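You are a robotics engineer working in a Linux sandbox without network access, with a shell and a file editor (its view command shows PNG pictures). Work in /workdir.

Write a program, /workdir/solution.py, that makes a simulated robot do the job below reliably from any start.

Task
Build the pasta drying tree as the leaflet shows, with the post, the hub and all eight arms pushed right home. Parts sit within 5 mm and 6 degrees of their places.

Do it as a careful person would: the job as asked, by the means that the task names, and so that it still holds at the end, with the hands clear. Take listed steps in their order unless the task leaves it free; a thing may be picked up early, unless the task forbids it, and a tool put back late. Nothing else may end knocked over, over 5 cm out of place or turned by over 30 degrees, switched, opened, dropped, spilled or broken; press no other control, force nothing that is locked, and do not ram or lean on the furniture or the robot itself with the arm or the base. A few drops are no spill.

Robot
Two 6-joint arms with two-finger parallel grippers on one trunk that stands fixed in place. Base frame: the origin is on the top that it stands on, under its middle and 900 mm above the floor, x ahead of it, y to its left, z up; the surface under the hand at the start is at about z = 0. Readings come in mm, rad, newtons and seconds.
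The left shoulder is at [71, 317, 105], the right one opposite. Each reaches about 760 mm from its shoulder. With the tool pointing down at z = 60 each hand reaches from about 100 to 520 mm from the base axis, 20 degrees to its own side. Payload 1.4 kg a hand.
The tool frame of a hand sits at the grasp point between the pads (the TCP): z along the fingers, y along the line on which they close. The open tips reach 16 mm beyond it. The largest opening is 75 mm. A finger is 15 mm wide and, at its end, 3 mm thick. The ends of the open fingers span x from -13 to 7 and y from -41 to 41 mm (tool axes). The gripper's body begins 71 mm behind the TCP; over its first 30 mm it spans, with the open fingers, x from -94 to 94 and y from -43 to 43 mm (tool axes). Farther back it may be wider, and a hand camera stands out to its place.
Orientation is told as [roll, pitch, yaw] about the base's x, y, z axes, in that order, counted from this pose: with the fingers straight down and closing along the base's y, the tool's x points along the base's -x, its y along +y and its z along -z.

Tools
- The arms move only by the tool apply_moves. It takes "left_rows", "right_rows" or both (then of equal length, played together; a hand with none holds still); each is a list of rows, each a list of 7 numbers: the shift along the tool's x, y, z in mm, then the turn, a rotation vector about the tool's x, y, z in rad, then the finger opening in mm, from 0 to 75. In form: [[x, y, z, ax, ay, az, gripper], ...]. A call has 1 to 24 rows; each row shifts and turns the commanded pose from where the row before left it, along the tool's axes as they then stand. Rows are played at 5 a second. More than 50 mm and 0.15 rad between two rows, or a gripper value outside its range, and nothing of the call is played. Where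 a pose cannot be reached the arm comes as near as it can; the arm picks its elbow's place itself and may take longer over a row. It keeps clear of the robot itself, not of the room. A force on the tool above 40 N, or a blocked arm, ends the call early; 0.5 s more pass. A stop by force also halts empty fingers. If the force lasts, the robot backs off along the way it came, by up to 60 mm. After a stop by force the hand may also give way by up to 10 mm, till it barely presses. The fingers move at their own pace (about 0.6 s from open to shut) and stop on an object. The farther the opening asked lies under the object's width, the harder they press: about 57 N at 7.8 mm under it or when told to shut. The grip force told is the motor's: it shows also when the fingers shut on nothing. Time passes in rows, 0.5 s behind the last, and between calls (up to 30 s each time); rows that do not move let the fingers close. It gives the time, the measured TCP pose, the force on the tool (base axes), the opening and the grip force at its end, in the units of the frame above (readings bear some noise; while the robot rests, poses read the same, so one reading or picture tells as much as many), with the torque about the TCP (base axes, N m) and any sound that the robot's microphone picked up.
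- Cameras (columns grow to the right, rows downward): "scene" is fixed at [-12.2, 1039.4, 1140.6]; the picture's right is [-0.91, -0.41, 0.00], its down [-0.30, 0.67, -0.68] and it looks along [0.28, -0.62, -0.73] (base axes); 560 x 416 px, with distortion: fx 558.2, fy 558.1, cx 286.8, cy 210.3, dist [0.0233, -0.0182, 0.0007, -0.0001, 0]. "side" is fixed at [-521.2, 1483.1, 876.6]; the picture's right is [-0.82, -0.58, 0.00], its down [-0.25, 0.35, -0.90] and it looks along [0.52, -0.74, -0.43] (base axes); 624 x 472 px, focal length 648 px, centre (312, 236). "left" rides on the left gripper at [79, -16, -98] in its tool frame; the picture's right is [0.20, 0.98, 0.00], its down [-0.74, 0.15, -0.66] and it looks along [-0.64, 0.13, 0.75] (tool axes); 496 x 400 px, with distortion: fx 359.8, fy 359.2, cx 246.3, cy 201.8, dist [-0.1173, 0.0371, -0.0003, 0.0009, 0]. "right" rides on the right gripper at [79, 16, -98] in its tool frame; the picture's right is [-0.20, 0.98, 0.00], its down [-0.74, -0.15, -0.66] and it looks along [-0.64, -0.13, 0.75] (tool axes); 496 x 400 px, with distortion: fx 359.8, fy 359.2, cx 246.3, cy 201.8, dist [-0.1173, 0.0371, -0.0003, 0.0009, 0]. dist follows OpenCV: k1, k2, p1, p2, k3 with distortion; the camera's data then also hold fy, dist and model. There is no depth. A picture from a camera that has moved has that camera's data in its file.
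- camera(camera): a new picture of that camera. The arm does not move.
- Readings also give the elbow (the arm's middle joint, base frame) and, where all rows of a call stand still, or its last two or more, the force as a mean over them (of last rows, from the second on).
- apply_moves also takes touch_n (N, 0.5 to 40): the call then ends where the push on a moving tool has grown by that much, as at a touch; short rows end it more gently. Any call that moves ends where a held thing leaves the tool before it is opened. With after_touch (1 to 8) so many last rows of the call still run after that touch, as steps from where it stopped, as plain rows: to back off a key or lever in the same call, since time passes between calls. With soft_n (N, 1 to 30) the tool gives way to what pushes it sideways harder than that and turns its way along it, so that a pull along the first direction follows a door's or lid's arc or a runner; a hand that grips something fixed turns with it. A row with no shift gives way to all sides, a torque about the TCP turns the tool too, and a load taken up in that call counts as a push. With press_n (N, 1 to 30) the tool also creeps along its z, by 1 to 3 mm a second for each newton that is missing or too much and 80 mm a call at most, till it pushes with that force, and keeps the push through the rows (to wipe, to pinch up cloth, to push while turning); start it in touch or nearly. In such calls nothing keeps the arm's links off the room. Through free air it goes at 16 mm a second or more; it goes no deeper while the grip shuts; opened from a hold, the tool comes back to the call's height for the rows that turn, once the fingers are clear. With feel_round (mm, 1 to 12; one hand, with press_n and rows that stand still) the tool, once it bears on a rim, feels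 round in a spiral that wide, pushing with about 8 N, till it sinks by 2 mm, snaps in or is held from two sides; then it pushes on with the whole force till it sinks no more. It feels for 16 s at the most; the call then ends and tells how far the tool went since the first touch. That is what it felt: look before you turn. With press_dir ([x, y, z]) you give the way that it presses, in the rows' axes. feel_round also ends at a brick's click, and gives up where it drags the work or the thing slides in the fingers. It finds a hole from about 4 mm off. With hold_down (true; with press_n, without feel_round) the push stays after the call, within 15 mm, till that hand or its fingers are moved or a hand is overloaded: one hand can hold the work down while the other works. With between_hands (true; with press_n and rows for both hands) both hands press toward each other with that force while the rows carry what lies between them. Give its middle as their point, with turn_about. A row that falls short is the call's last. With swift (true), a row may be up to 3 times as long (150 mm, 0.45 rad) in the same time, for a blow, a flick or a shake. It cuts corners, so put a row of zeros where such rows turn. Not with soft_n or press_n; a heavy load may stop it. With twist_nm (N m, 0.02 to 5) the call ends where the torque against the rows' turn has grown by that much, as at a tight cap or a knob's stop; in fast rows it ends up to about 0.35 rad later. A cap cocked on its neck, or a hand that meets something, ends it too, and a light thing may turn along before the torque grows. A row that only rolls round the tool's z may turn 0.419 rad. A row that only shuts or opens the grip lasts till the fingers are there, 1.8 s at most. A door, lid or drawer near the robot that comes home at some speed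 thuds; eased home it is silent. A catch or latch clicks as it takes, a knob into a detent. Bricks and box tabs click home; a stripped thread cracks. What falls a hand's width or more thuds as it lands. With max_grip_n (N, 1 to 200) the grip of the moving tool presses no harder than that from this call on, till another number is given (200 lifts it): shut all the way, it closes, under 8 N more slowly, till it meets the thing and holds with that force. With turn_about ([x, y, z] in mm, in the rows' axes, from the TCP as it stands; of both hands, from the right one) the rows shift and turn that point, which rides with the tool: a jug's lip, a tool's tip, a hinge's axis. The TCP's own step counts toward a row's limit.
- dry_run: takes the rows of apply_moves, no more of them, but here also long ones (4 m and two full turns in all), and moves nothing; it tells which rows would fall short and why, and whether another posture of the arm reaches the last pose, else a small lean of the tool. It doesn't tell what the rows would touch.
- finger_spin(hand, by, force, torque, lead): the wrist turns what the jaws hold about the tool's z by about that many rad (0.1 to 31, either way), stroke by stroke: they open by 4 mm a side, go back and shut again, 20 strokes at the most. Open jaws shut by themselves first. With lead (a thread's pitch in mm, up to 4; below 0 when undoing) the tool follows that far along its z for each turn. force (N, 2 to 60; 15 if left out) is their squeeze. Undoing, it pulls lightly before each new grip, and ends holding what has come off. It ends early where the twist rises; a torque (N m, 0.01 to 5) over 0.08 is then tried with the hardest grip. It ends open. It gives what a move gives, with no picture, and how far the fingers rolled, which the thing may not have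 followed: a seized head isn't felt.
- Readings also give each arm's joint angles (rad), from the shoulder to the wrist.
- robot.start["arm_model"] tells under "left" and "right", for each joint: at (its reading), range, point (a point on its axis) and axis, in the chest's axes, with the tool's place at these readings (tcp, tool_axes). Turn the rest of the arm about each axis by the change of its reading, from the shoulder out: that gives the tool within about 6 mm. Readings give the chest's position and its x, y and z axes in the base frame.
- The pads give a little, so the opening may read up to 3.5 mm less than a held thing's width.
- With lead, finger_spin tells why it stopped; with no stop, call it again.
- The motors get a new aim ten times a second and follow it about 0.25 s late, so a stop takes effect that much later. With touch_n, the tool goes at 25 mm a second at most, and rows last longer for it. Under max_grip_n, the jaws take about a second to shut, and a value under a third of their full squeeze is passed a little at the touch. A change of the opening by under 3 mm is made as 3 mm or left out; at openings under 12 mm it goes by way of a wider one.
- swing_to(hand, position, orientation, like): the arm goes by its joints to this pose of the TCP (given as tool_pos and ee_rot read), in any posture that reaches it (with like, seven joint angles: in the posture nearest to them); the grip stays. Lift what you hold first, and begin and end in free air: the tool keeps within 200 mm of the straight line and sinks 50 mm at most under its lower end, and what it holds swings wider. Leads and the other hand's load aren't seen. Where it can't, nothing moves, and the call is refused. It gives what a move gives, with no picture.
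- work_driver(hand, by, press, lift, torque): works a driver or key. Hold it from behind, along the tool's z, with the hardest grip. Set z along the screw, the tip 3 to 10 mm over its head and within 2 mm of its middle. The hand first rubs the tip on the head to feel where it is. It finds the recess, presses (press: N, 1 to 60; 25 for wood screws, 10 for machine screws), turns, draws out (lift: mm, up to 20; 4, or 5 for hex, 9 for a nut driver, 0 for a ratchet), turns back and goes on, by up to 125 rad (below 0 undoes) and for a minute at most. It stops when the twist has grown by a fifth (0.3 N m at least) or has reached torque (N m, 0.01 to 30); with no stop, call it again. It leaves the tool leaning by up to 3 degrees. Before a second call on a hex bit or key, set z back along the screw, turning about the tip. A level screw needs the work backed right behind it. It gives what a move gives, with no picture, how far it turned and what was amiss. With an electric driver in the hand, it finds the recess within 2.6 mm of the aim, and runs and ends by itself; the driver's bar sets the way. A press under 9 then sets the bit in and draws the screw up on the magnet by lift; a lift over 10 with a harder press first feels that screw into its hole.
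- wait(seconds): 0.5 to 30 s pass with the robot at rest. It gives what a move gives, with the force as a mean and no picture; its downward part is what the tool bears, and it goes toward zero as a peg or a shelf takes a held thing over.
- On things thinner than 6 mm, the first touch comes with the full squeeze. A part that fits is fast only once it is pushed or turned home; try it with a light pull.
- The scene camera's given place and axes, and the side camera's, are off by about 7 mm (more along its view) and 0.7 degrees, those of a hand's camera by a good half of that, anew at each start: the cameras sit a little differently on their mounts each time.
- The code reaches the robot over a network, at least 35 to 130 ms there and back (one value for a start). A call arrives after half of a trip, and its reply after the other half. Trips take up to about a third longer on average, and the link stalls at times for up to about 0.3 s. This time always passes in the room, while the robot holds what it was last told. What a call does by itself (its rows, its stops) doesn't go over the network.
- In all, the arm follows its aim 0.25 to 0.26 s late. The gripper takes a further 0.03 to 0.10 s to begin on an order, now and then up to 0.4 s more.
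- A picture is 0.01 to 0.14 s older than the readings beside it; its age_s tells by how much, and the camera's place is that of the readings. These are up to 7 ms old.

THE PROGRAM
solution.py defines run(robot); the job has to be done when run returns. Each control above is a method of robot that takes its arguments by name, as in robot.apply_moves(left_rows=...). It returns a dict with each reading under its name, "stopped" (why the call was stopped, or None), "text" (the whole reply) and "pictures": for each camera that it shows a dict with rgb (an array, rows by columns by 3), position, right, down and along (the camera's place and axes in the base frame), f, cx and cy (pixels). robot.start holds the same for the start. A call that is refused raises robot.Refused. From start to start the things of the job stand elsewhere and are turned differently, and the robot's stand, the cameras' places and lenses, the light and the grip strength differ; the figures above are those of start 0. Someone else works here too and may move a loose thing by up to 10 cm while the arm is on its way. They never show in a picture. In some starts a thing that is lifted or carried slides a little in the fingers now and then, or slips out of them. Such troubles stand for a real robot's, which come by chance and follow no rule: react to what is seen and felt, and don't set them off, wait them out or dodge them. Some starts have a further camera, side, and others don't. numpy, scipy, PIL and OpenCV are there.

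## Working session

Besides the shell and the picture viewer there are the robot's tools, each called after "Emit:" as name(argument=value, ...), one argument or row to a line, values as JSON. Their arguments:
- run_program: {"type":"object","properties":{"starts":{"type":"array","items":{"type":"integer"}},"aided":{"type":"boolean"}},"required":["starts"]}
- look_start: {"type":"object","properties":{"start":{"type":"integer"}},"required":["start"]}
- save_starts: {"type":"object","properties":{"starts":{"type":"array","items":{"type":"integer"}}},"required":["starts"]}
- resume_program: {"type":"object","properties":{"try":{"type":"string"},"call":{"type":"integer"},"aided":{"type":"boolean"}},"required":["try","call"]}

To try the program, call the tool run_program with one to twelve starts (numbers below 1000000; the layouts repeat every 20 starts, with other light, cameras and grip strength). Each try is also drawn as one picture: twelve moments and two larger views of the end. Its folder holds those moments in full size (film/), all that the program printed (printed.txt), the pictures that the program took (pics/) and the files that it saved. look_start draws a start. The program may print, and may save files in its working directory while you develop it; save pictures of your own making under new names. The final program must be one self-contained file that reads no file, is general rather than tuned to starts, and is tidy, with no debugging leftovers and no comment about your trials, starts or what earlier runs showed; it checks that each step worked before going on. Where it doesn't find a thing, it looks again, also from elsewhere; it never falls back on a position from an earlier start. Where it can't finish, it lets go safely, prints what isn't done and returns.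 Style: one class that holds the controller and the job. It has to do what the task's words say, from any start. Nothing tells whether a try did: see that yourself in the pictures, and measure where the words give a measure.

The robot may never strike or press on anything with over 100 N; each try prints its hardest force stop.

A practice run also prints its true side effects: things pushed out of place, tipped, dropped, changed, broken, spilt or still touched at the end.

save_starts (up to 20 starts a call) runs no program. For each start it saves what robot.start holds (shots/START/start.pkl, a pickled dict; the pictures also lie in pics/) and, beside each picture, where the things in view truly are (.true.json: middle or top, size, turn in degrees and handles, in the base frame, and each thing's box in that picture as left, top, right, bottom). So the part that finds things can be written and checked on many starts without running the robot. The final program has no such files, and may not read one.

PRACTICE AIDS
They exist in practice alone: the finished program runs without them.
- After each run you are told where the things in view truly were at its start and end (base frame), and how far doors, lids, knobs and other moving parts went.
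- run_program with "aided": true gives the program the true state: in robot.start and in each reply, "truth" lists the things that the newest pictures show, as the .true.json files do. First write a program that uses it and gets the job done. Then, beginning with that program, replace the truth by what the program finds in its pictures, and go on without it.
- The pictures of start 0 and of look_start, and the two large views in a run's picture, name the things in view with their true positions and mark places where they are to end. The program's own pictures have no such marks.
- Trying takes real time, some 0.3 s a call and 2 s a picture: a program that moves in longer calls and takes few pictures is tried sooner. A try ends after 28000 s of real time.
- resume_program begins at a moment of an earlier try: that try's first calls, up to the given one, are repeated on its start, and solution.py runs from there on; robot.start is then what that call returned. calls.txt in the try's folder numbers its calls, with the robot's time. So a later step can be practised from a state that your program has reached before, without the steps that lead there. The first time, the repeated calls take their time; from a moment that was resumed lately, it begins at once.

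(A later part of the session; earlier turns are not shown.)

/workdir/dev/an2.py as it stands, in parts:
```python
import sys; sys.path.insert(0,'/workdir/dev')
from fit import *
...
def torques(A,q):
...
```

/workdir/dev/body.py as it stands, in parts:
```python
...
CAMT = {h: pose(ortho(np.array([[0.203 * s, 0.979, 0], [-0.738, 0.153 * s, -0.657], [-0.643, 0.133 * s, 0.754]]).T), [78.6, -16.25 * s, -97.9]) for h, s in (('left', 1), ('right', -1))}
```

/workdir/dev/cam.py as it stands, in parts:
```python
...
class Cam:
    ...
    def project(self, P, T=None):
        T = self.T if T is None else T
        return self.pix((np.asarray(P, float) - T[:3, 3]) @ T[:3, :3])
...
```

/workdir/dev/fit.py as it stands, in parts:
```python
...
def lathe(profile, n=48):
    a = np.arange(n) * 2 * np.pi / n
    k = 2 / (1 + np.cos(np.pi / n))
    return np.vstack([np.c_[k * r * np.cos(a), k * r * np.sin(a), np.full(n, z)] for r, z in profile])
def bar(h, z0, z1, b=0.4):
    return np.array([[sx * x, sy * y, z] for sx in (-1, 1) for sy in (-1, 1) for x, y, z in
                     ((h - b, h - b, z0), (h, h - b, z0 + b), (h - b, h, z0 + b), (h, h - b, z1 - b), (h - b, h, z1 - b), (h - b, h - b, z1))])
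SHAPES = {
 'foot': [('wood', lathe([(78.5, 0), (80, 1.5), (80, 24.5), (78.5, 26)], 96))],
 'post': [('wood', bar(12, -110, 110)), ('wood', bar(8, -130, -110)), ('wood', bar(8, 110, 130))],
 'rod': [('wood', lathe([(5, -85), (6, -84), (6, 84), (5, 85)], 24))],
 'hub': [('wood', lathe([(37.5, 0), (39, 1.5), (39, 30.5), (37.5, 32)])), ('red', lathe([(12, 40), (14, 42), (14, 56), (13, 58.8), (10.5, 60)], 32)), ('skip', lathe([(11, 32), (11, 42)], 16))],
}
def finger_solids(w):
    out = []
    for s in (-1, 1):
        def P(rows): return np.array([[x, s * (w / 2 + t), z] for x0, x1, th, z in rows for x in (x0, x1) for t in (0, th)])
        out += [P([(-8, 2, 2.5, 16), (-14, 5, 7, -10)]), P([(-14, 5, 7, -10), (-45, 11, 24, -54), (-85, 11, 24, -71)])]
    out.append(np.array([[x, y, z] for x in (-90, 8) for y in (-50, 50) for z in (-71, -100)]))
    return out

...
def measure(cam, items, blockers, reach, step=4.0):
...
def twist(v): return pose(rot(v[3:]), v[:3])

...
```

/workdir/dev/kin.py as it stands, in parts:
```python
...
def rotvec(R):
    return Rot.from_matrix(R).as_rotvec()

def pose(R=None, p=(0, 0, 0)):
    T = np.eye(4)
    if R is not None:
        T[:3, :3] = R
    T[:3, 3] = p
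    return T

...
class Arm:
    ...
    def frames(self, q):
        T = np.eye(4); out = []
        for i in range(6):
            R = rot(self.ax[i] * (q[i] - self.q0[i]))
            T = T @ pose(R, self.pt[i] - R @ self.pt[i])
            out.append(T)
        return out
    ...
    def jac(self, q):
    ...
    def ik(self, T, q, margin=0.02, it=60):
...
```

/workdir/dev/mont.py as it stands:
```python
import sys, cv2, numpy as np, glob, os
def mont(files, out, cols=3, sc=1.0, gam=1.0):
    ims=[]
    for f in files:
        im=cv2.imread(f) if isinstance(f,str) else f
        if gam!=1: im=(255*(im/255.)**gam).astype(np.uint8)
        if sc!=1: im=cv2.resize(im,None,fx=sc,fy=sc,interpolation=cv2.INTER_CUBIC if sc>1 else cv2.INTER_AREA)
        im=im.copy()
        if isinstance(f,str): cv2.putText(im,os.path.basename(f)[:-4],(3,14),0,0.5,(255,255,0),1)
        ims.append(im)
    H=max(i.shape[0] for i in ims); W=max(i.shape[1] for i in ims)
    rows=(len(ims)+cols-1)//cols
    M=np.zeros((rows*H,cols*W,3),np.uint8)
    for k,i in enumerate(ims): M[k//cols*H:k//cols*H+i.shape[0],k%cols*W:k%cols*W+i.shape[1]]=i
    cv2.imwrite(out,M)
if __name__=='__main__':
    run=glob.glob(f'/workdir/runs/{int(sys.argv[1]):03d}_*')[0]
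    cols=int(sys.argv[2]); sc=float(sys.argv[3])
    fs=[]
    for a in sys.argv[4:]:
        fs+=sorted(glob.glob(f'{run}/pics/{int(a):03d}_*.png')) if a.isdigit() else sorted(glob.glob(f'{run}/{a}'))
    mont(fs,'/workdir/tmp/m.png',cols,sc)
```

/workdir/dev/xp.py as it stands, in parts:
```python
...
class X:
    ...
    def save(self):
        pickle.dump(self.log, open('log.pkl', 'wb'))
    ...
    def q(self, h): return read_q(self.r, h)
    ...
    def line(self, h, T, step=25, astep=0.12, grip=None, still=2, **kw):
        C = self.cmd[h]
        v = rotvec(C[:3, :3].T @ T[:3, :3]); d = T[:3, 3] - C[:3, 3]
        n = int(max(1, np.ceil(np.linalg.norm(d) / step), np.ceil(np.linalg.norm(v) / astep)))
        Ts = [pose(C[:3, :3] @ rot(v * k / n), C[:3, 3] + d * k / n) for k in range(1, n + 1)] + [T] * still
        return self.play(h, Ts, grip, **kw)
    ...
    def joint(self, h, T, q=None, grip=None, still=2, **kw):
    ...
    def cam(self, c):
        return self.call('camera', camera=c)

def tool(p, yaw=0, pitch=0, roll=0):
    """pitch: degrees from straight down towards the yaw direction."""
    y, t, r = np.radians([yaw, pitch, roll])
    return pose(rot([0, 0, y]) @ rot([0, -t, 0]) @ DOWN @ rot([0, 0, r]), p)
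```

```bash
cd /workdir; cat > dev/an3.py <<'EOF'
import sys; sys.path.insert(0,'/workdir/dev')
import fit
from fit import *
import pickle
np.set_printoptions(suppress=True,precision=2,linewidth=190)
P0=dict(fR=80,fb=1.5,fh=26,pw=12,ps=110,pl=130,tw=8,pb=.4,rr=6,rl=85,rb=1,rz=0,hR=39,hh=32,hb=1.5,kR=14,k0=40,k1=60,kb=3,kb0=2)
def shapes(p):
    g=type('o',(),p)
    def rnd(R,z0,z1,b0,b1):
        return [(R-b0,z0),(R-.293*b0,z0+.293*b0),(R,z0+b0),(R,z1-b1),(R-.293*b1,z1-.293*b1),(R-b1,z1)]
    return {'foot':[('wood',lathe(rnd(g.fR,0,g.fh,g.fb,g.fb),96))],
     'post':[('wood',bar(g.pw,-g.ps,g.ps,g.pb)),('wood',bar(g.tw,-g.pl,-g.ps,g.pb)),('wood',bar(g.tw,g.ps,g.pl,g.pb))],
     'rod':[('wood',lathe([(g.rr-g.rb,-g.rl),(g.rr,g.rb-g.rl),(g.rr,g.rl-g.rb),(g.rr-g.rb,g.rl)],24)+[-g.rz,0,0])],
     'hub':[('wood',lathe(rnd(g.hR,0,g.hh,g.hb,g.hb))),('red',lathe(rnd(g.kR,g.k0,g.k1,g.kb0,g.kb),32)),('skip',lathe([(11,32),(11,42)],16))]}
keys=list(P0); p=dict(P0)
runs={r:pickle.load(open(f'tmp/{r}.pkl','rb')) for r in sys.argv[1:]}
bias={(r,h):0. for r in runs for h in('left','right')}; bk=list(bias)
hubd={r:np.zeros(2) for r in runs}; rk=list(runs)
nG=len(keys)+len(bk)+2*len(rk)
for it in range(4):
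    S=shapes(p); dS=[shapes({**p,k:p[k]+.01}) for k in keys]; fit.SHAPES.update(S)
    HH=np.eye(nG)*1e-3; gg=np.zeros(nG); allr=[]
    for r,(start,world,out) in runs.items():
        for o in out:
            h=o['h']; cam=Cam(o['pic']); bl=[tf(inv(CAMT[h]),V) for V in finger_solids(75)]
            C=o['C']; obs=measure(cam,[(n,inv(C)@T) for n,T in world],bl,3)
            P=[];N=[];c=[];G=[]
            for i,kind,Pl,nr,cc,_ in obs:
                if not len(Pl): continue
                name,T=world[i]
                V=np.vstack([v for k,v in S[name] if k==kind]); j=np.linalg.norm(Pl[:,None]-V[None],axis=2).argmin(1)
                Pw=tf(T,Pl); r0=(cam.project(Pw,C)*nr).sum(1); g=np.zeros((len(Pl),nG))
                for m,d in enumerate(dS):
                    dv=np.vstack([v for k,v in d[name] if k==kind])[j]-V[j]
                    if np.abs(dv).max()>0: g[:,m]=((cam.project(tf(T,Pl+dv),C)*nr).sum(1)-r0)/.01
                g[:,len(keys)+bk.index((r,h))]=1
                if name=='hub':
                    for a in range(2): g[:,len(keys)+len(bk)+2*rk.index(r)+a]=((cam.project(Pw+np.eye(3)[a]*.01,C)*nr).sum(1)-r0)/.01
                P.append(Pw);N.append(nr);c.append(cc-bias[r,h]);G.append(g)
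            P,N,c,G=np.vstack(P),np.vstack(N),np.concatenate(c),np.vstack(G)
            for k in range(3):
                res=lambda v:(cam.project(P,C@twist(v))*N).sum(1)-c
                e=res(np.zeros(6)); J=np.array([(res(np.eye(6)[k]*1e-4)-e)/1e-4 for k in range(6)]).T
                w=1/(1+(e/.6)**2)**2/2
                H=J.T@(J*w[:,None])+np.eye(6)*1e-4; d=-np.linalg.solve(H,J.T@(w*e)); C=C@twist(d)
            o['C']=C; o['cov']=np.linalg.inv(H); e=e+J@d; allr.append(e)
            B=G.T@(J*w[:,None]); HH+=G.T@(G*w[:,None])-B@np.linalg.solve(H,B.T); gg+=G.T@(w*e)
    HH[0,0]+=1e6
    d=-np.linalg.solve(HH,gg)
    for m,k in enumerate(keys): p[k]+=d[m]
    for m,k in enumerate(bk): bias[k]+=d[len(keys)+m]
    for m,r in enumerate(rk):
        dd=d[len(keys)+len(bk)+2*m:][:2]; hubd[r]+=dd
        for n,T in runs[r][1]:
            if n=='hub': T[:2,3]+=dd
    print(np.median(np.abs(np.concatenate(allr))),{k:round(float(v),2) for k,v in p.items()},np.array(list(bias.values())),hubd)
for r in runs: pickle.dump(runs[r],open(f'tmp/{r}b.pkl','wb'))
EOF
export OMP_NUM_THREADS=1; time python3 dev/an3.py 005_start1 005_start9
cat > dev/an4.py <<'EOF'
import sys; sys.path.insert(0,'/workdir/dev')
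from an2 import *
def adj(T):
    R,p=T[:3,:3],T[:3,3]; K=np.cross(np.eye(3),p)
    return np.block([[R,K@R],[np.zeros((3,3)),R]])
for run in sys.argv[1:]:
    start,world,out=pickle.load(open(f'tmp/{run}.pkl','rb'))
    for h in ('left','right'):
        A=Arm(start,h); D=[o for o in out if o['h']==h]; pq=None
        for o in D:
            o['q'],_=A.ik(o['C0']@inv(CAMT[h]),o['q'],margin=-1)
            o['tau']=torques(A,o['q']); o['dir']=np.sign(o['q']-pq) if pq is not None else np.zeros(6); pq=o['q']
            o['W']=np.linalg.cholesky(np.linalg.inv(o['cov']*0.2+np.diag([.15,.15,.15,.0005,.0005,.0005])**2)).T
        basis={'o':lambda o:np.ones(6),'g':lambda o:o['tau'],'b':lambda o:o['dir'],'s':lambda o:np.tanh(o['tau']/.05),'k':lambda o:o['q']-A.q0,'e':lambda o:np.sin(o['q']),'f':lambda o:np.cos(o['q'])}
        for use in ('o','og','ob','os','ok','oef','oB','oL','ogs','ogsb','ogsB','ogsL','ogsbkefBL'):
            us=[u for u in use if u in basis]; n=6*len(us)
            sig=np.r_[[.04]*n,[3]*3,[.007]*3,([4]*3+[.02]*3)*('B' in use),([1.5]*3+[.01]*3)*5*('L' in use)]; p=sig*0
            for it in range(5):
                H=np.diag(1/sig**2); g=p/sig**2; Es=[]; chi=[]
                for o in D:
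                    Bq=np.hstack([np.diag(basis[u](o)) for u in us]); q=o['q']+Bq@p[:n]
                    F=A.frames(q); T,J=A.jac(q); C=T@CAMT[h]@twist(p[n:n+6])
                    J[:3]+=np.cross(J[3:].T,C[:3,3]-T[:3,3]).T; J=np.vstack([C[:3,:3].T@J[:3],C[:3,:3].T@J[3:]])
                    X=[]
                    if 'B' in use: X.append(adj(inv(C)@pose(None,A.pt[0])))
                    if 'L' in use: X+=[adj(inv(C)@F[i]@pose(None,A.pt[i+1])) for i in range(5)]
                    M=np.hstack([J@Bq,np.eye(6)]+X)
                    E=inv(o['C'])@C; e=np.r_[E[:3,3],rotvec(E[:3,:3])]
                    if X: e=e+np.hstack(X)@p[n+6:]
                    r=o['W']@e; w=1/(1+r@r/30) if it>1 else 1
                    M=o['W']@M; H=H+w*M.T@M; g=g+w*M.T@r; chi.append(r@r)
                    Es.append((adj(CAMT[h])@e)*[1,1,1,57.3,57.3,57.3])
                p=p-np.linalg.solve(H,g)
            print(run,h,use,'chi %.1f'%np.median(chi),'rms at tcp',np.sqrt((np.array(Es)**2).mean(0)))
            if use in ('ogsb','ogsB'):
                for k,u in enumerate(us): print('      ',u,np.degrees(p[6*k:6*k+6]),end='')
                print('\n       mount,base',p[n:]*np.tile([1,1,1,57.3,57.3,57.3],len(p[n:])//6))
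EOF
python3 dev/an4.py 005_start1b 005_start9b
```

```text
0.2032352369074533 {'fR': 80.0, 'fb': 1.4, 'fh': 25.09, 'pw': 11.97, 'ps': 109.71, 'pl': 130.16, 'tw': 8.13, 'pb': 0.84, 'rr': 6.04, 'rl': 85.06, 'rb': 1.2, 'rz': -0.12, 'hR': 39.62, 'hh': 33.49, 'hb': 1.93, 'kR': 14.45, 'k0': 40.79, 'k1': 59.52, 'kb': 2.8, 'kb0': 2.73} [-0.18 -0.04 -0.09 -0.05] {'005_start1': array([-0.02, -0.18]), '005_start9': array([-0.03, -0.15])}
0.14454166238207594 {'fR': 80.0, 'fb': 1.35, 'fh': 24.79, 'pw': 12.0, 'ps': 109.75, 'pl': 130.22, 'tw': 8.23, 'pb': 1.07, 'rr': 6.05, 'rl': 85.08, 'rb': 1.31, 'rz': -0.16, 'hR': 39.92, 'hh': 33.84, 'hb': 2.21, 'kR': 14.65, 'k0': 42.55, 'k1': 59.38, 'kb': 2.89, 'kb0': 1.35} [-0.22 -0.06 -0.11 -0.09] {'005_start1': array([-0.03, -0.25]), '005_start9': array([-0.01, -0.24])}
0.1202215085915932 {'fR': 80.0, 'fb': 1.31, 'fh': 24.68, 'pw': 12.01, 'ps': 109.82, 'pl': 130.25, 'tw': 8.27, 'pb': 1.16, 'rr': 6.06, 'rl': 85.07, 'rb': 1.33, 'rz': -0.15, 'hR': 40.06, 'hh': 33.91, 'hb': 2.33, 'kR': 14.74, 'k0': 43.2, 'k1': 59.26, 'kb': 2.87, 'kb0': 0.75} [-0.24 -0.06 -0.12 -0.12] {'005_start1': array([-0.03, -0.26]), '005_start9': array([ 0.  , -0.26])}
0.11714045035374517 {'fR': 80.0, 'fb': 1.29, 'fh': 24.62, 'pw': 12.02, 'ps': 109.87, 'pl': 130.27, 'tw': 8.29, 'pb': 1.19, 'rr': 6.06, 'rl': 85.06, 'rb': 1.33, 'rz': -0.14, 'hR': 40.11, 'hh': 33.89, 'hb': 2.35, 'kR': 14.78, 'k0': 43.36, 'k1': 59.22, 'kb': 2.92, 'kb0': 0.58} [-0.24 -0.07 -0.13 -0.13] {'005_start1': array([-0.01, -0.27]), '005_start9': array([ 0.01, -0.26])}
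005_start1b left o chi 342.9 rms at tcp [2.43 3.33 2.37 0.3  0.5  0.51]
005_start1b left og chi 360.4 rms at tcp [2.17 3.   2.09 0.38 0.6  0.52]
005_start1b left ob chi 361.1 rms at tcp [2.61 3.29 2.11 0.35 0.52 0.51]
005_start1b left os chi 329.5 rms at tcp [2.4  3.32 2.45 0.34 0.51 0.42]
005_start1b left ok chi 268.9 rms at tcp [2.24 2.1  1.95 0.29 0.53 0.44]
005_start1b left oef chi 246.2 rms at tcp [2.07 2.13 2.   0.3  0.5  0.45]
005_start1b left oB chi 61.8 rms at tcp [0.88 0.64 0.75 0.17 0.22 0.24]
005_start1b left oL chi 127.4 rms at tcp [1.54 1.39 1.61 0.15 0.33 0.26]
005_start1b left ogs chi 303.0 rms at tcp [2.02 2.91 2.06 0.38 0.57 0.48]
005_start1b left ogsb chi 252.4 rms at tcp [2.09 2.91 2.   0.4  0.56 0.45]
       o [ 0.92 -1.47  0.28 -5.11  0.41  0.87]       g [ 0.    0.21  0.62 -0.55 -0.8  -0.14]       s [ 0.   -1.47  0.28  0.21  0.48 -0.29]       b [-0.12  0.04 -0.03  0.14  0.    0.03]
       mount,base [  0.68   5.5  -15.07   0.65   0.09   0.03]
005_start1b left ogsB chi 26.8 rms at tcp [0.69 0.62 0.6  0.17 0.18 0.12]
       o [ 0.17 -0.06  0.13 -4.04  0.09  0.47]       g [0.   0.06 0.07 0.48 0.83 0.26]       s [ 0.   -0.06  0.13  0.1   0.2  -0.13]
       mount,base [  0.4   -1.41  -3.12   0.49   0.3    0.24 -13.66   1.55   3.33   0.06  -0.9   -0.04]
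005_start1b left ogsL chi 99.7 rms at tcp [1.34 1.39 1.49 0.16 0.32 0.18]
005_start1b left ogsbkefBL chi 11.1 rms at tcp [0.43 0.28 0.46 0.07 0.14 0.09]
005_start1b right o chi 69.2 rms at tcp [1.02 1.35 0.72 0.18 0.24 0.18]
005_start1b right og chi 47.9 rms at tcp [0.83 0.73 0.61 0.13 0.2  0.18]
005_start1b right ob chi 52.9 rms at tcp [1.11 1.32 0.7  0.16 0.23 0.16]
005_start1b right os chi 57.0 rms at tcp [1.06 1.28 0.75 0.18 0.24 0.16]
005_start1b right ok chi 42.3 rms at tcp [0.82 0.8  0.63 0.14 0.23 0.19]
005_start1b right oef chi 35.5 rms at tcp [0.77 0.78 0.6  0.14 0.21 0.18]
005_start1b right oB chi 21.9 rms at tcp [0.6  0.37 0.36 0.13 0.13 0.12]
005_start1b right oL chi 24.3 rms at tcp [0.59 0.48 0.49 0.15 0.13 0.1 ]
005_start1b right ogs chi 45.8 rms at tcp [0.84 0.73 0.61 0.12 0.19 0.18]
005_start1b right ogsb chi 36.5 rms at tcp [0.92 0.62 0.54 0.12 0.21 0.22]
       o [-0.18  0.41 -1.31  0.59  0.23 -2.28]       g [ 0.   -0.01  0.34  0.37 -0.16  0.19]       s [ 0.    0.41 -1.31  0.3   0.04 -0.23]       b [-0.09 -0.02 -0.03  0.01 -0.05  0.02]
       mount,base [-3.99  0.7  -7.07 -0.08 -0.17 -0.06]
005_start1b right ogsB chi 13.1 rms at tcp [0.62 0.27 0.39 0.1  0.12 0.08]
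       o [-0.15 -0.07  0.38  0.16 -0.11 -2.2 ]       g [ 0.    0.04 -0.07  0.5   0.12 -0.29]       s [ 0.   -0.07  0.38  0.24  0.08  0.13]
       mount,base [-4.49  1.32 -8.05 -0.08 -0.15 -0.01  3.98  2.23 -0.13 -0.19 -0.52 -0.04]
005_start1b right ogsL chi 16.6 rms at tcp [0.56 0.38 0.47 0.11 0.13 0.09]
005_start1b right ogsbkefBL chi 6.0 rms at tcp [0.48 0.34 0.29 0.08 0.11 0.06]
005_start9b left o chi 68.1 rms at tcp [0.8  1.16 0.69 0.22 0.21 0.22]
005_start9b left og chi 36.3 rms at tcp [0.74 0.77 0.52 0.19 0.2  0.16]
005_start9b left ob chi 55.9 rms at tcp [0.73 1.09 0.67 0.19 0.21 0.18]
005_start9b left os chi 37.7 rms at tcp [0.72 0.79 0.57 0.19 0.18 0.17]
005_start9b left ok chi 43.0 rms at tcp [0.77 0.99 0.72 0.18 0.21 0.18]
005_start9b left oef chi 45.3 rms at tcp [0.73 0.99 0.72 0.17 0.2  0.17]
005_start9b left oB chi 41.6 rms at tcp [0.56 0.65 0.51 0.16 0.12 0.2 ]
005_start9b left oL chi 38.7 rms at tcp [0.65 0.97 0.71 0.21 0.19 0.23]
005_start9b left ogs chi 32.6 rms at tcp [0.74 0.72 0.52 0.19 0.19 0.15]
005_start9b left ogsb chi 23.4 rms at tcp [0.71 0.74 0.49 0.18 0.18 0.13]
       o [-1.5  -0.06 -0.44  0.33 -2.84 -0.07]       g [0.   0.04 0.1  0.29 0.43 0.02]       s [ 0.   -0.06 -0.44  0.13  0.13 -0.08]       b [-0.09 -0.02 -0.02 -0.05 -0.05 -0.01]
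       mount,base [-2.92 -0.26  3.57  0.15 -0.18 -0.01]
005_start9b left ogsB chi 15.4 rms at tcp [0.43 0.35 0.35 0.09 0.1  0.12]
       o [-0.73 -0.13 -0.25  0.4  -2.92  0.46]       g [ 0.    0.04  0.04  0.43  0.7  -0.24]       s [ 0.   -0.13 -0.25  0.14  0.09 -0.06]
       mount,base [-2.24  0.21  3.26  0.19 -0.36 -0.22  1.08  3.45 -1.26  0.19 -0.2   0.18]
005_start9b left ogsL chi 22.8 rms at tcp [0.64 0.75 0.57 0.16 0.15 0.15]
005_start9b left ogsbkefBL chi 4.8 rms at tcp [0.33 0.28 0.25 0.08 0.08 0.09]
005_start9b right o chi 65.7 rms at tcp [1.02 0.76 0.81 0.18 0.16 0.18]
005_start9b right og chi 53.9 rms at tcp [1.03 0.58 0.67 0.16 0.16 0.12]
005_start9b right ob chi 53.3 rms at tcp [0.77 0.82 0.64 0.18 0.17 0.17]
005_start9b right os chi 53.5 rms at tcp [1.   0.67 0.79 0.18 0.15 0.13]
005_start9b right ok chi 56.6 rms at tcp [1.08 0.78 0.66 0.17 0.19 0.16]
005_start9b right oef chi 49.5 rms at tcp [0.98 0.65 0.66 0.16 0.18 0.14]
005_start9b right oB chi 39.9 rms at tcp [0.74 0.55 0.69 0.15 0.09 0.16]
005_start9b right oL chi 46.1 rms at tcp [0.73 0.5  0.65 0.13 0.09 0.15]
005_start9b right ogs chi 47.5 rms at tcp [1.01 0.52 0.68 0.17 0.15 0.11]
005_start9b right ogsb chi 25.4 rms at tcp [0.75 0.56 0.52 0.16 0.15 0.11]
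       o [ 0.03 -0.09  0.02 -0.69  0.42 -1.05]       g [ 0.    0.05  0.02  0.3  -0.15 -0.09]       s [ 0.   -0.09  0.02  0.64  0.2   0.31]       b [-0.11 -0.03  0.05  0.01 -0.02  0.03]
       mount,base [ 1.96  4.5   9.5  -0.14 -0.2  -0.28]
005_start9b right ogsB chi 42.7 rms at tcp [0.83 0.46 0.44 0.14 0.08 0.11]
       o [ 0.02 -0.18  0.2  -0.83  0.22 -0.93]       g [ 0.    0.05  0.02  0.22  0.53 -0.41]       s [ 0.   -0.18  0.2   0.86  0.08  0.27]
       mount,base [ 1.72  4.08 10.23 -0.12 -0.21 -0.27  1.69  0.66 -1.1   0.06 -0.5   0.01]
005_start9b right ogsL chi 30.8 rms at tcp [0.77 0.44 0.6  0.13 0.11 0.1 ]
005_start9b right ogsbkefBL chi 4.5 rms at tcp [0.3  0.41 0.24 0.09 0.09 0.07]
real	0m16.209s
user	0m14.517s
sys	0m1.130s
```

```bash
cd /workdir; cat > solution.py <<'EOF'
import sys, os
sys.path.insert(0, '/workdir/dev')
from xp import *

def run(robot):
    x = X(robot)
    h = 'left'
    try:
        x.joint(h, tool([330, 280, 120]), grip=0)
        x.line(h, tool([330, 280, 34])); x.cam('left')
        for k in range(6):
            r = x.line(h, tool([330, 265 - 5 * k, 34]), step=2)
            if abs(r['left_contact_force'][1]) > 14: break
        r = x.cam('left'); print([t for t in r['truth'] if 'foot' in t['name']])
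        x.line(h, tool([330, 280, 34]))
        x.line(h, tool([330, 280, 120]))
        x.cam('left')
    finally:
        x.save()
EOF
```

```text
(no output)
```

Emit:
run_program(
  starts=[1],
  aided=true,
)

```text
start 1: the program ran to its end; ended at 17 s after 13 calls; force stops 0; side effects: none; picture: runs/006_start1/film.png
truly, at the start (base frame, mm): drying tree post middle [360.0, 20.0, 20.0], turned -90.0 degrees; drying tree hub middle [485.0, 276.0, 38.0], turned 10.0 degrees; drying arm middle [420.0, 394.0, 24.0], turned -90.0 degrees; drying arm middle [420.0, 438.0, 24.0], turned -90.0 degrees; drying arm middle [420.0, 482.0, 24.0], turned -90.0 degrees; drying arm middle [420.0, 526.0, 24.0], turned -90.0 degrees; drying arm middle [420.0, -56.0, 24.0], turned -90.0 degrees; drying arm middle [420.0, -100.0, 24.0], turned -90.0 degrees; drying arm middle [420.0, -144.0, 24.0], turned -90.0 degrees; drying arm middle [420.0, -188.0, 24.0], turned -90.0 degrees; green pastry board middle [365.0, 170.0, 12.0], turned -90.0 degrees; drying tree foot middle [325.0, 170.0, 21.0], turned -90.0 degrees; pasta dough piece middle [320.0, -410.0, 8.0], turned 100.0 degrees; drying tree leaflet middle [640.0, 250.0, 133.0], turned -90.0 degrees; salad spinner lid middle [658.0, -270.0, 143.0], turned to -0.0 degrees (shut 0.0, open 100.0); spinner basket middle [660.0, -270.0, 57.0], turned to 0.0 degrees (shut 0.0, open 360.0)
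truly, at the end (base frame, mm): drying tree post middle [360.0, 20.0, 20.0], turned -90.0 degrees; drying tree hub middle [485.0, 276.0, 38.0], turned 10.0 degrees; drying arm middle [420.0, 394.0, 24.0], turned -90.0 degrees; drying arm middle [420.0, 438.0, 24.0], turned -90.0 degrees; drying arm middle [420.0, 482.0, 24.0], turned -90.0 degrees; drying arm middle [420.0, 526.0, 24.0], turned -90.0 degrees; drying arm middle [420.0, -56.0, 24.0], turned -90.0 degrees; drying arm middle [420.0, -100.0, 24.0], turned -90.0 degrees; drying arm middle [420.0, -144.0, 24.0], turned -90.0 degrees; drying arm middle [420.0, -188.0, 24.0], turned -90.0 degrees; drying tree foot middle [325.0, 158.0, 21.0], turned -90.0 degrees; green pastry board middle [365.0, 170.0, 12.0], turned -90.0 degrees; pasta dough piece middle [320.0, -410.0, 8.0], turned 100.0 degrees; salad spinner lid middle [658.0, -270.0, 143.0], turned to -0.0 degrees (shut 0.0, open 100.0); spinner basket middle [660.0, -270.0, 57.0], turned to 0.0 degrees (shut 0.0, open 360.0); salad spinner middle [669.0, -270.0, 70.0], turned -90.0 degrees
truly, parts that move: salad spinner lid turns from 0 (shut) to 100 (open) degrees: -0 at the start, -0 to -0 on the way, -0 at the end; spinner basket turns from 0 (shut) to 360 (open) degrees: 0 at the start, 0 to 0 on the way, 0 at the end
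1 l t 1.6 p [328.8 279.1 120. ] err [-1.2 -0.9  0. ] [-0.17  0.17 -0.17] F [1.3, 0.1, -0.1] w 0.0  []
2 l t 3.4 p [330.5 279.5  35.8] err [ 0.5 -0.5  1.8] [-0.23  0.   -0.11] F [-0.5, 0.9, 0.6] w 0.0  []
4 l t 6.1 p [329.2 264.5  34.4] err [-0.8 -0.5  0.4] [-0.34  0.12 -0.23] F [-1.1, 0.8, 0.1] w 0.0  []
5 l t 7.7 p [329.2 259.2  34.1] err [-0.8 -0.8  0.1] [-0.34  0.12 -0.23] F [-1.0, 0.6, 0.4] w 0.0  []
6 l t 9.3 p [329.3 254.9  34.5] err [-0.7 -0.1  0.5] [-0.11  0.   -0.29] F [-1.1, 1.5, 0.0] w 0.0  []
7 l t 10.8 p [329.8 252.5  34.5] err [-0.2  2.5  0.5] [ 0.52 -0.12 -0.52] F [0.0, 1.5, 1.1] w 0.0  []
8 l t 12.4 p [329.2 248.1  34.4] err [-0.8  3.1  0.4] [ 0.8  -0.   -0.46] F [-1.4, 2.0, -0.3] w 0.0  []
9 l t 14.0 p [329.  243.1  34.7] err [-1.   3.1  0.7] [ 0.8  -0.   -0.46] F [-2.4, 1.9, 0.1] w 0.0  []
[{'name': 'drying tree foot', 'centre': [325.0, 158.0, 21.0], 'size': [160.0, 160.0, 26.0], 'yaw': -90.0, 'tilt': 0, 'foot_top_z': [8.0, 34.0]}]
11 l t 15.5 p [329.1 281.   33.5] err [-0.9  1.  -0.5] [0.52 0.23 0.29] F [2.7, -0.3, -0.4] w 0.0  []
12 l t 17.3 p [329.7 280.9 118. ] err [-0.3  0.9 -2. ] [ 0.52 -0.11  0.23] F [0.6, -0.1, -1.1] w 0.0  []
```

```bash
cd /workdir; cat > solution.py <<'EOF'
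import sys, os
sys.path.insert(0, '/workdir/dev')
from xp import *

def run(robot):
    x = X(robot); x.quiet = 1
    h = 'left'; A = x.arm[h]
    try:
        x.joint(h, tool([270, 400, 120]), grip=0)
        for name, R in (('down', tool([0, 0, 0], 20, 0)), ('pitch', tool([0, 0, 0], 20, 25)), ('side', tool([0, 0, 0], 110, 35, 60)), ('side2', tool([0, 0, 0], -70, 35, -90))):
            T = R.copy(); T[:3, 3] = [270, 400, 90]; x.joint(h, T)
            T = T.copy(); T[2, 3] = 30; x.line(h, T); x.cam(h)
            for z in (24, 18, 12, 6, 0, -6, -12, -6, 0, 6, 12, 18, 30):
                T = T.copy(); T[2, 3] = z; r = x.line(h, T, step=3, still=3)
                qc, _ = A.ik(T, x.q(h), margin=-1); q, _ = A.ik(x.T(h), qc, margin=-1)
                W = np.r_[np.array(r['left_contact_force']) / 1000, r['left_wrist_torque']]
                print(name, z, x.T(h)[:3, 3], 'F', r['left_contact_force'], 'dq', np.degrees(q - qc), 'tau', A.jac(q)[1].T @ W)
                if r['stopped']: break
            T = T.copy(); T[2, 3] = 90; x.line(h, T)
    finally:
        x.save()
EOF
python3 - <<'EOF'
import sys; sys.path.insert(0,'dev')
import pickle, cv2, numpy as np
from mont import mont
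def z(f,x,y): return cv2.resize((255*(cv2.imread(f)[y:y+90,x:x+80]/255.)**.6).astype(np.uint8),None,fx=5,fy=5,interpolation=cv2.INTER_CUBIC)
r='runs/004_start1/pics/'
mont([z(r+'004_left.png',95,135),z(r+'004_left.png',305,165),z(r+'026_left.png',210,150),z(r+'029_left.png',210,150),z(r+'011_left.png',305,165)],'tmp/m.png',5)
EOF
```

```text
(no output)
```

Emit:
run_program(
  starts=[1],
)

```text
start 1: the program ran to its end; ended at 48 s after 33 calls; force stops 4, the hardest at 48 N; side effects: none; picture: runs/007_start1/film.png
truly, at the start (base frame, mm): drying tree post middle [360.0, 20.0, 20.0], turned -90.0 degrees; drying tree hub middle [485.0, 276.0, 38.0], turned 10.0 degrees; drying arm middle [420.0, 394.0, 24.0], turned -90.0 degrees; drying arm middle [420.0, 438.0, 24.0], turned -90.0 degrees; drying arm middle [420.0, 482.0, 24.0], turned -90.0 degrees; drying arm middle [420.0, 526.0, 24.0], turned -90.0 degrees; drying arm middle [420.0, -56.0, 24.0], turned -90.0 degrees; drying arm middle [420.0, -100.0, 24.0], turned -90.0 degrees; drying arm middle [420.0, -144.0, 24.0], turned -90.0 degrees; drying arm middle [420.0, -188.0, 24.0], turned -90.0 degrees; green pastry board middle [365.0, 170.0, 12.0], turned -90.0 degrees; drying tree foot middle [325.0, 170.0, 21.0], turned -90.0 degrees; pasta dough piece middle [320.0, -410.0, 8.0], turned 100.0 degrees; drying tree leaflet middle [640.0, 250.0, 133.0], turned -90.0 degrees; salad spinner lid middle [658.0, -270.0, 143.0], turned to -0.0 degrees (shut 0.0, open 100.0); spinner basket middle [660.0, -270.0, 57.0], turned to 0.0 degrees (shut 0.0, open 360.0)
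truly, at the end (base frame, mm): drying tree post middle [364.0, 2.0, 20.0], turned -90.0 degrees; drying tree hub middle [488.0, 259.0, 38.0], turned 10.0 degrees; drying arm middle [422.0, 377.0, 24.0], turned -90.0 degrees; drying arm middle [422.0, 421.0, 24.0], turned -90.0 degrees; drying arm middle [422.0, 465.0, 24.0], turned -90.0 degrees; drying arm middle [421.0, 509.0, 24.0], turned -90.0 degrees; drying arm middle [424.0, -73.0, 24.0], turned -90.0 degrees; drying arm middle [424.0, -117.0, 24.0], turned -90.0 degrees; drying arm middle [425.0, -161.0, 24.0], turned -90.0 degrees; drying arm middle [425.0, -205.0, 24.0], turned -90.0 degrees; pasta dough piece middle [320.0, -410.0, 8.0], turned 100.0 degrees; salad spinner lid middle [658.0, -270.0, 143.0], turned to -0.0 degrees (shut 0.0, open 100.0); spinner basket middle [660.0, -270.0, 57.0], turned to 0.0 degrees (shut 0.0, open 360.0); drying tree foot middle [328.0, 152.0, 21.0], turned -90.0 degrees; salad spinner middle [669.0, -270.0, 70.0], turned -90.0 degrees; green pastry board middle [368.0, 152.0, 12.0], turned -90.0 degrees
truly, parts that move: salad spinner lid turns from 0 (shut) to 100 (open) degrees: -0 at the start, -0 to -0 on the way, -0 at the end; spinner basket turns from 0 (shut) to 360 (open) degrees: 0 at the start, 0 to 0 on the way, 0 at the end
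99.   23.6] F [0.7, -0.6, 19.0] dq [-0.02 -2.14 -2.02  4.29 -0.1  -0.14] tau [ 0.22 -4.07 -3.7   0.71 -0.05  0.01]
pitch 24 [266.8 400.6  19.3] F [0.6, 1.1, 3.8] dq [-0.29  0.78  0.4  -0.2   0.16 -0.42] tau [-0.18 -0.86 -1.42 -0.44  0.16 -0.05]
pitch 18 [265.8 399.7  16.6] F [-5.8, -2.4, 19.6] dq [-0.22  0.3  -0.16  1.08  0.13 -0.42] tau [-0.08 -3.52 -3.47  0.39  0.    0.01]
15 l t 20.9 p [266.1 399.6  17.4] err [-3.9 -0.4  5.4] [-0.09  1.02 -0.06] F [-4.7, -2.0, 16.3] w 0.0 stopped in row 4 (left hand): the force on the tool passed its limit at 47 N (the readings are from after the stop); the commanded pose is now the measured one []
[]
pitch 12 [266.1 399.6  17.4] F [-4.7, -2.0, 16.3] dq [-0.09 -0.71 -1.14  2.82  0.28 -0.28] tau [-0.06 -2.94 -2.94  0.29  0.04 -0.  ]
side 24 [265.1 398.4  25.9] F [2.8, -3.8, 13.8] dq [ 0.28 -0.56  0.44  0.88  0.01 -0.37] tau [ 1.03 -2.95 -2.97  0.36  0.28 -0.09]
side 18 [262.9 398.6  23.8] F [4.6, -8.5, 26.6] dq [ 0.43 -0.76  0.02  2.19  0.35 -0.76] tau [ 2.12 -5.61 -5.34  0.93  0.36 -0.15]
side 12 [261.7 398.6  21.7] F [7.3, -12.4, 35.0] dq [ 0.55 -1.14 -0.36  3.3   0.55 -0.87] tau [ 3.08 -7.45 -7.34  1.02  0.26 -0.09]
23 l t 32.5 p [262.5 398.9  26. ] err [-7.5 -1.1 20. ] [ 0.47  2.2  -1.86] F [2.7, -4.9, 14.0] w 0.0 stopped in row 2 (left hand): the force on the tool passed its limit at 48 N (the readings are from after the stop); the commanded pose is now the measured one []
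[]
side 6 [262.5 398.9  26. ] F [2.7, -4.9, 14.0] dq [ 0.8  -2.48 -1.4   5.35  0.92 -1.13] tau [ 1.17 -2.98 -2.93  0.41  0.12 -0.01]
side2 24 [267.3 399.1  26. ] F [-1.1, 8.4, 18.5] dq [-0.46 -0.35  0.26  0.53 -0.02  0.9 ] tau [-1.74 -4.11 -3.92  0.76 -0.2   0.08]
side2 18 [266.6 393.8  25. ] F [-2.2, 9.3, 23.7] dq [-0.56 -0.39  0.13  2.1  -1.37  1.2 ] tau [-2.07 -5.04 -4.32  1.44 -0.46  0.24]
side2 12 [266.1 387.8  24.1] F [-0.7, 12.6, 26.4] dq [-0.61 -0.5   0.17  3.53 -2.84  1.83] tau [-2.55 -5.74 -5.58  1.16 -0.71  0.2 ]
side2 6 [265.7 387.2  21.9] F [-1.4, 16.1, 32.1] dq [-0.71 -0.54 -0.4   4.78 -3.03  1.87] tau [-3.3  -6.95 -6.69  1.5  -0.73  0.26]
32 l t 46.5 p [265.7 381.9  27.5] err [ -4.3 -18.1  27.5] [-7.24  2.14  4.24] F [-0.8, -1.5, 4.4] w 0.0 stopped in row 2 (left hand): the force on the tool passed its limit at 42 N (the readings are from after the stop); the commanded pose is now the measured one []
[]
side2 0 [265.7 381.9  27.5] F [-0.8, -1.5, 4.4] dq [-0.87 -1.4  -0.97  7.53 -4.62  2.47] tau [ 0.19 -0.65  0.13  0.85 -0.41  0.21]
```

View /workdir/tmp/m.png

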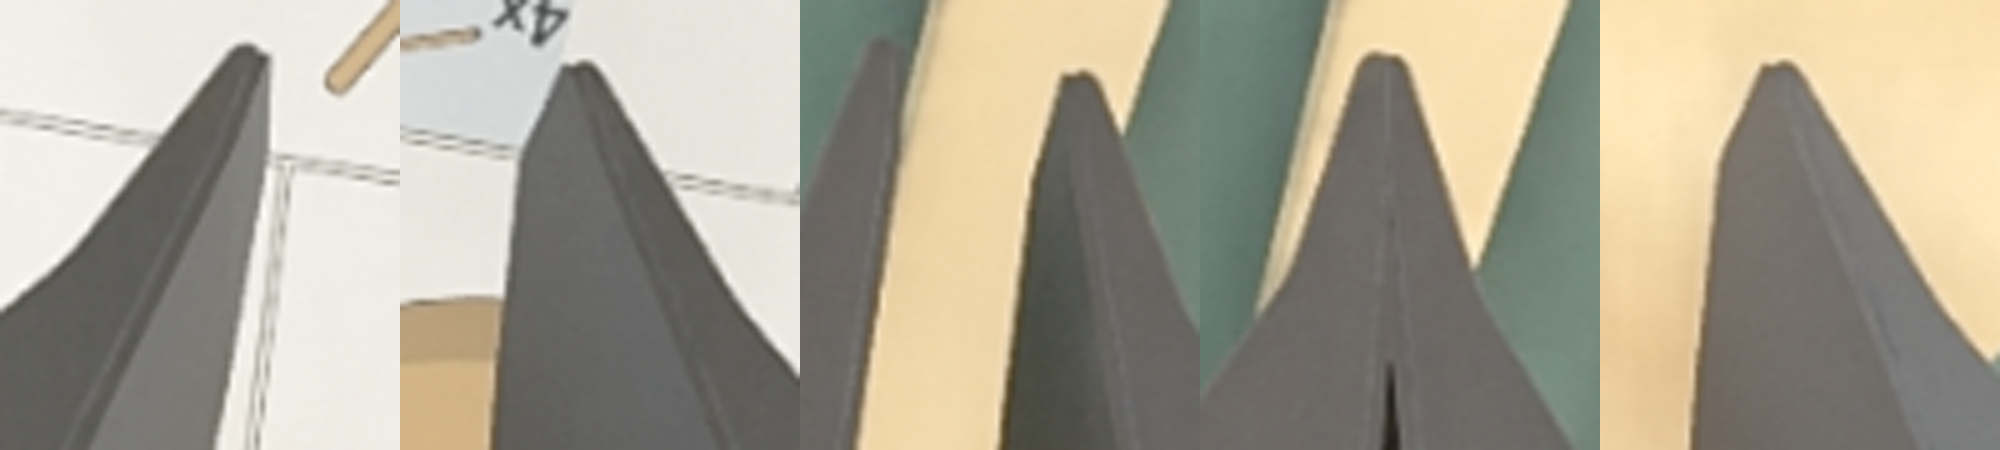

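```bash
cd /workdir; head -12 runs/007_start1/printed.txt | cut -c1-260
```

```text
down 24 [269.4 400.2  24.5] F [0.8, 0.5, 3.2] dq [-0.   -0.15  0.05  0.1   0.11 -0.12] tau [ 0.01 -0.73 -0.9  -0.06  0.03 -0.04]
down 18 [269.  400.2  23.8] F [3.8, 1.2, 21.1] dq [-0.04 -0.85 -0.52  1.25  0.1  -0.16] tau [ 0.14 -4.81 -5.32 -0.06 -0.02 -0.  ]
down 12 [266.8 398.6  20.4] F [3.1, 1.1, 28.1] dq [ 0.05 -1.04 -0.84  2.45  0.05 -0.18] tau [ 0.14 -6.15 -6.25  0.51  0.06 -0.06]
8 l t 11.4 p [268.1 399.   23.6] err [-1.9 -1.  17.6] [-0.15  0.07 -0.12] F [0.7, -0.6, 19.0] w 0.9 stopped in row 3 (left hand): the force on the tool passed its limit at 45 N (the readings are from after the stop); the commanded pose is now the measured one 
[]
down 6 [268.1 399.   23.6] F [0.7, -0.6, 19.0] dq [-0.02 -2.14 -2.02  4.29 -0.1  -0.14] tau [ 0.22 -4.07 -3.7   0.71 -0.05  0.01]
pitch 24 [266.8 400.6  19.3] F [0.6, 1.1, 3.8] dq [-0.29  0.78  0.4  -0.2   0.16 -0.42] tau [-0.18 -0.86 -1.42 -0.44  0.16 -0.05]
pitch 18 [265.8 399.7  16.6] F [-5.8, -2.4, 19.6] dq [-0.22  0.3  -0.16  1.08  0.13 -0.42] tau [-0.08 -3.52 -3.47  0.39  0.    0.01]
15 l t 20.9 p [266.1 399.6  17.4] err [-3.9 -0.4  5.4] [-0.09  1.02 -0.06] F [-4.7, -2.0, 16.3] w 0.0 stopped in row 4 (left hand): the force on the tool passed its limit at 47 N (the readings are from after the stop); the commanded pose is now the measured on
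[]
pitch 12 [266.1 399.6  17.4] F [-4.7, -2.0, 16.3] dq [-0.09 -0.71 -1.14  2.82  0.28 -0.28] tau [-0.06 -2.94 -2.94  0.29  0.04 -0.  ]
side 24 [265.1 398.4  25.9] F [2.8, -3.8, 13.8] dq [ 0.28 -0.56  0.44  0.88  0.01 -0.37] tau [ 1.03 -2.95 -2.97  0.36  0.28 -0.09]
```

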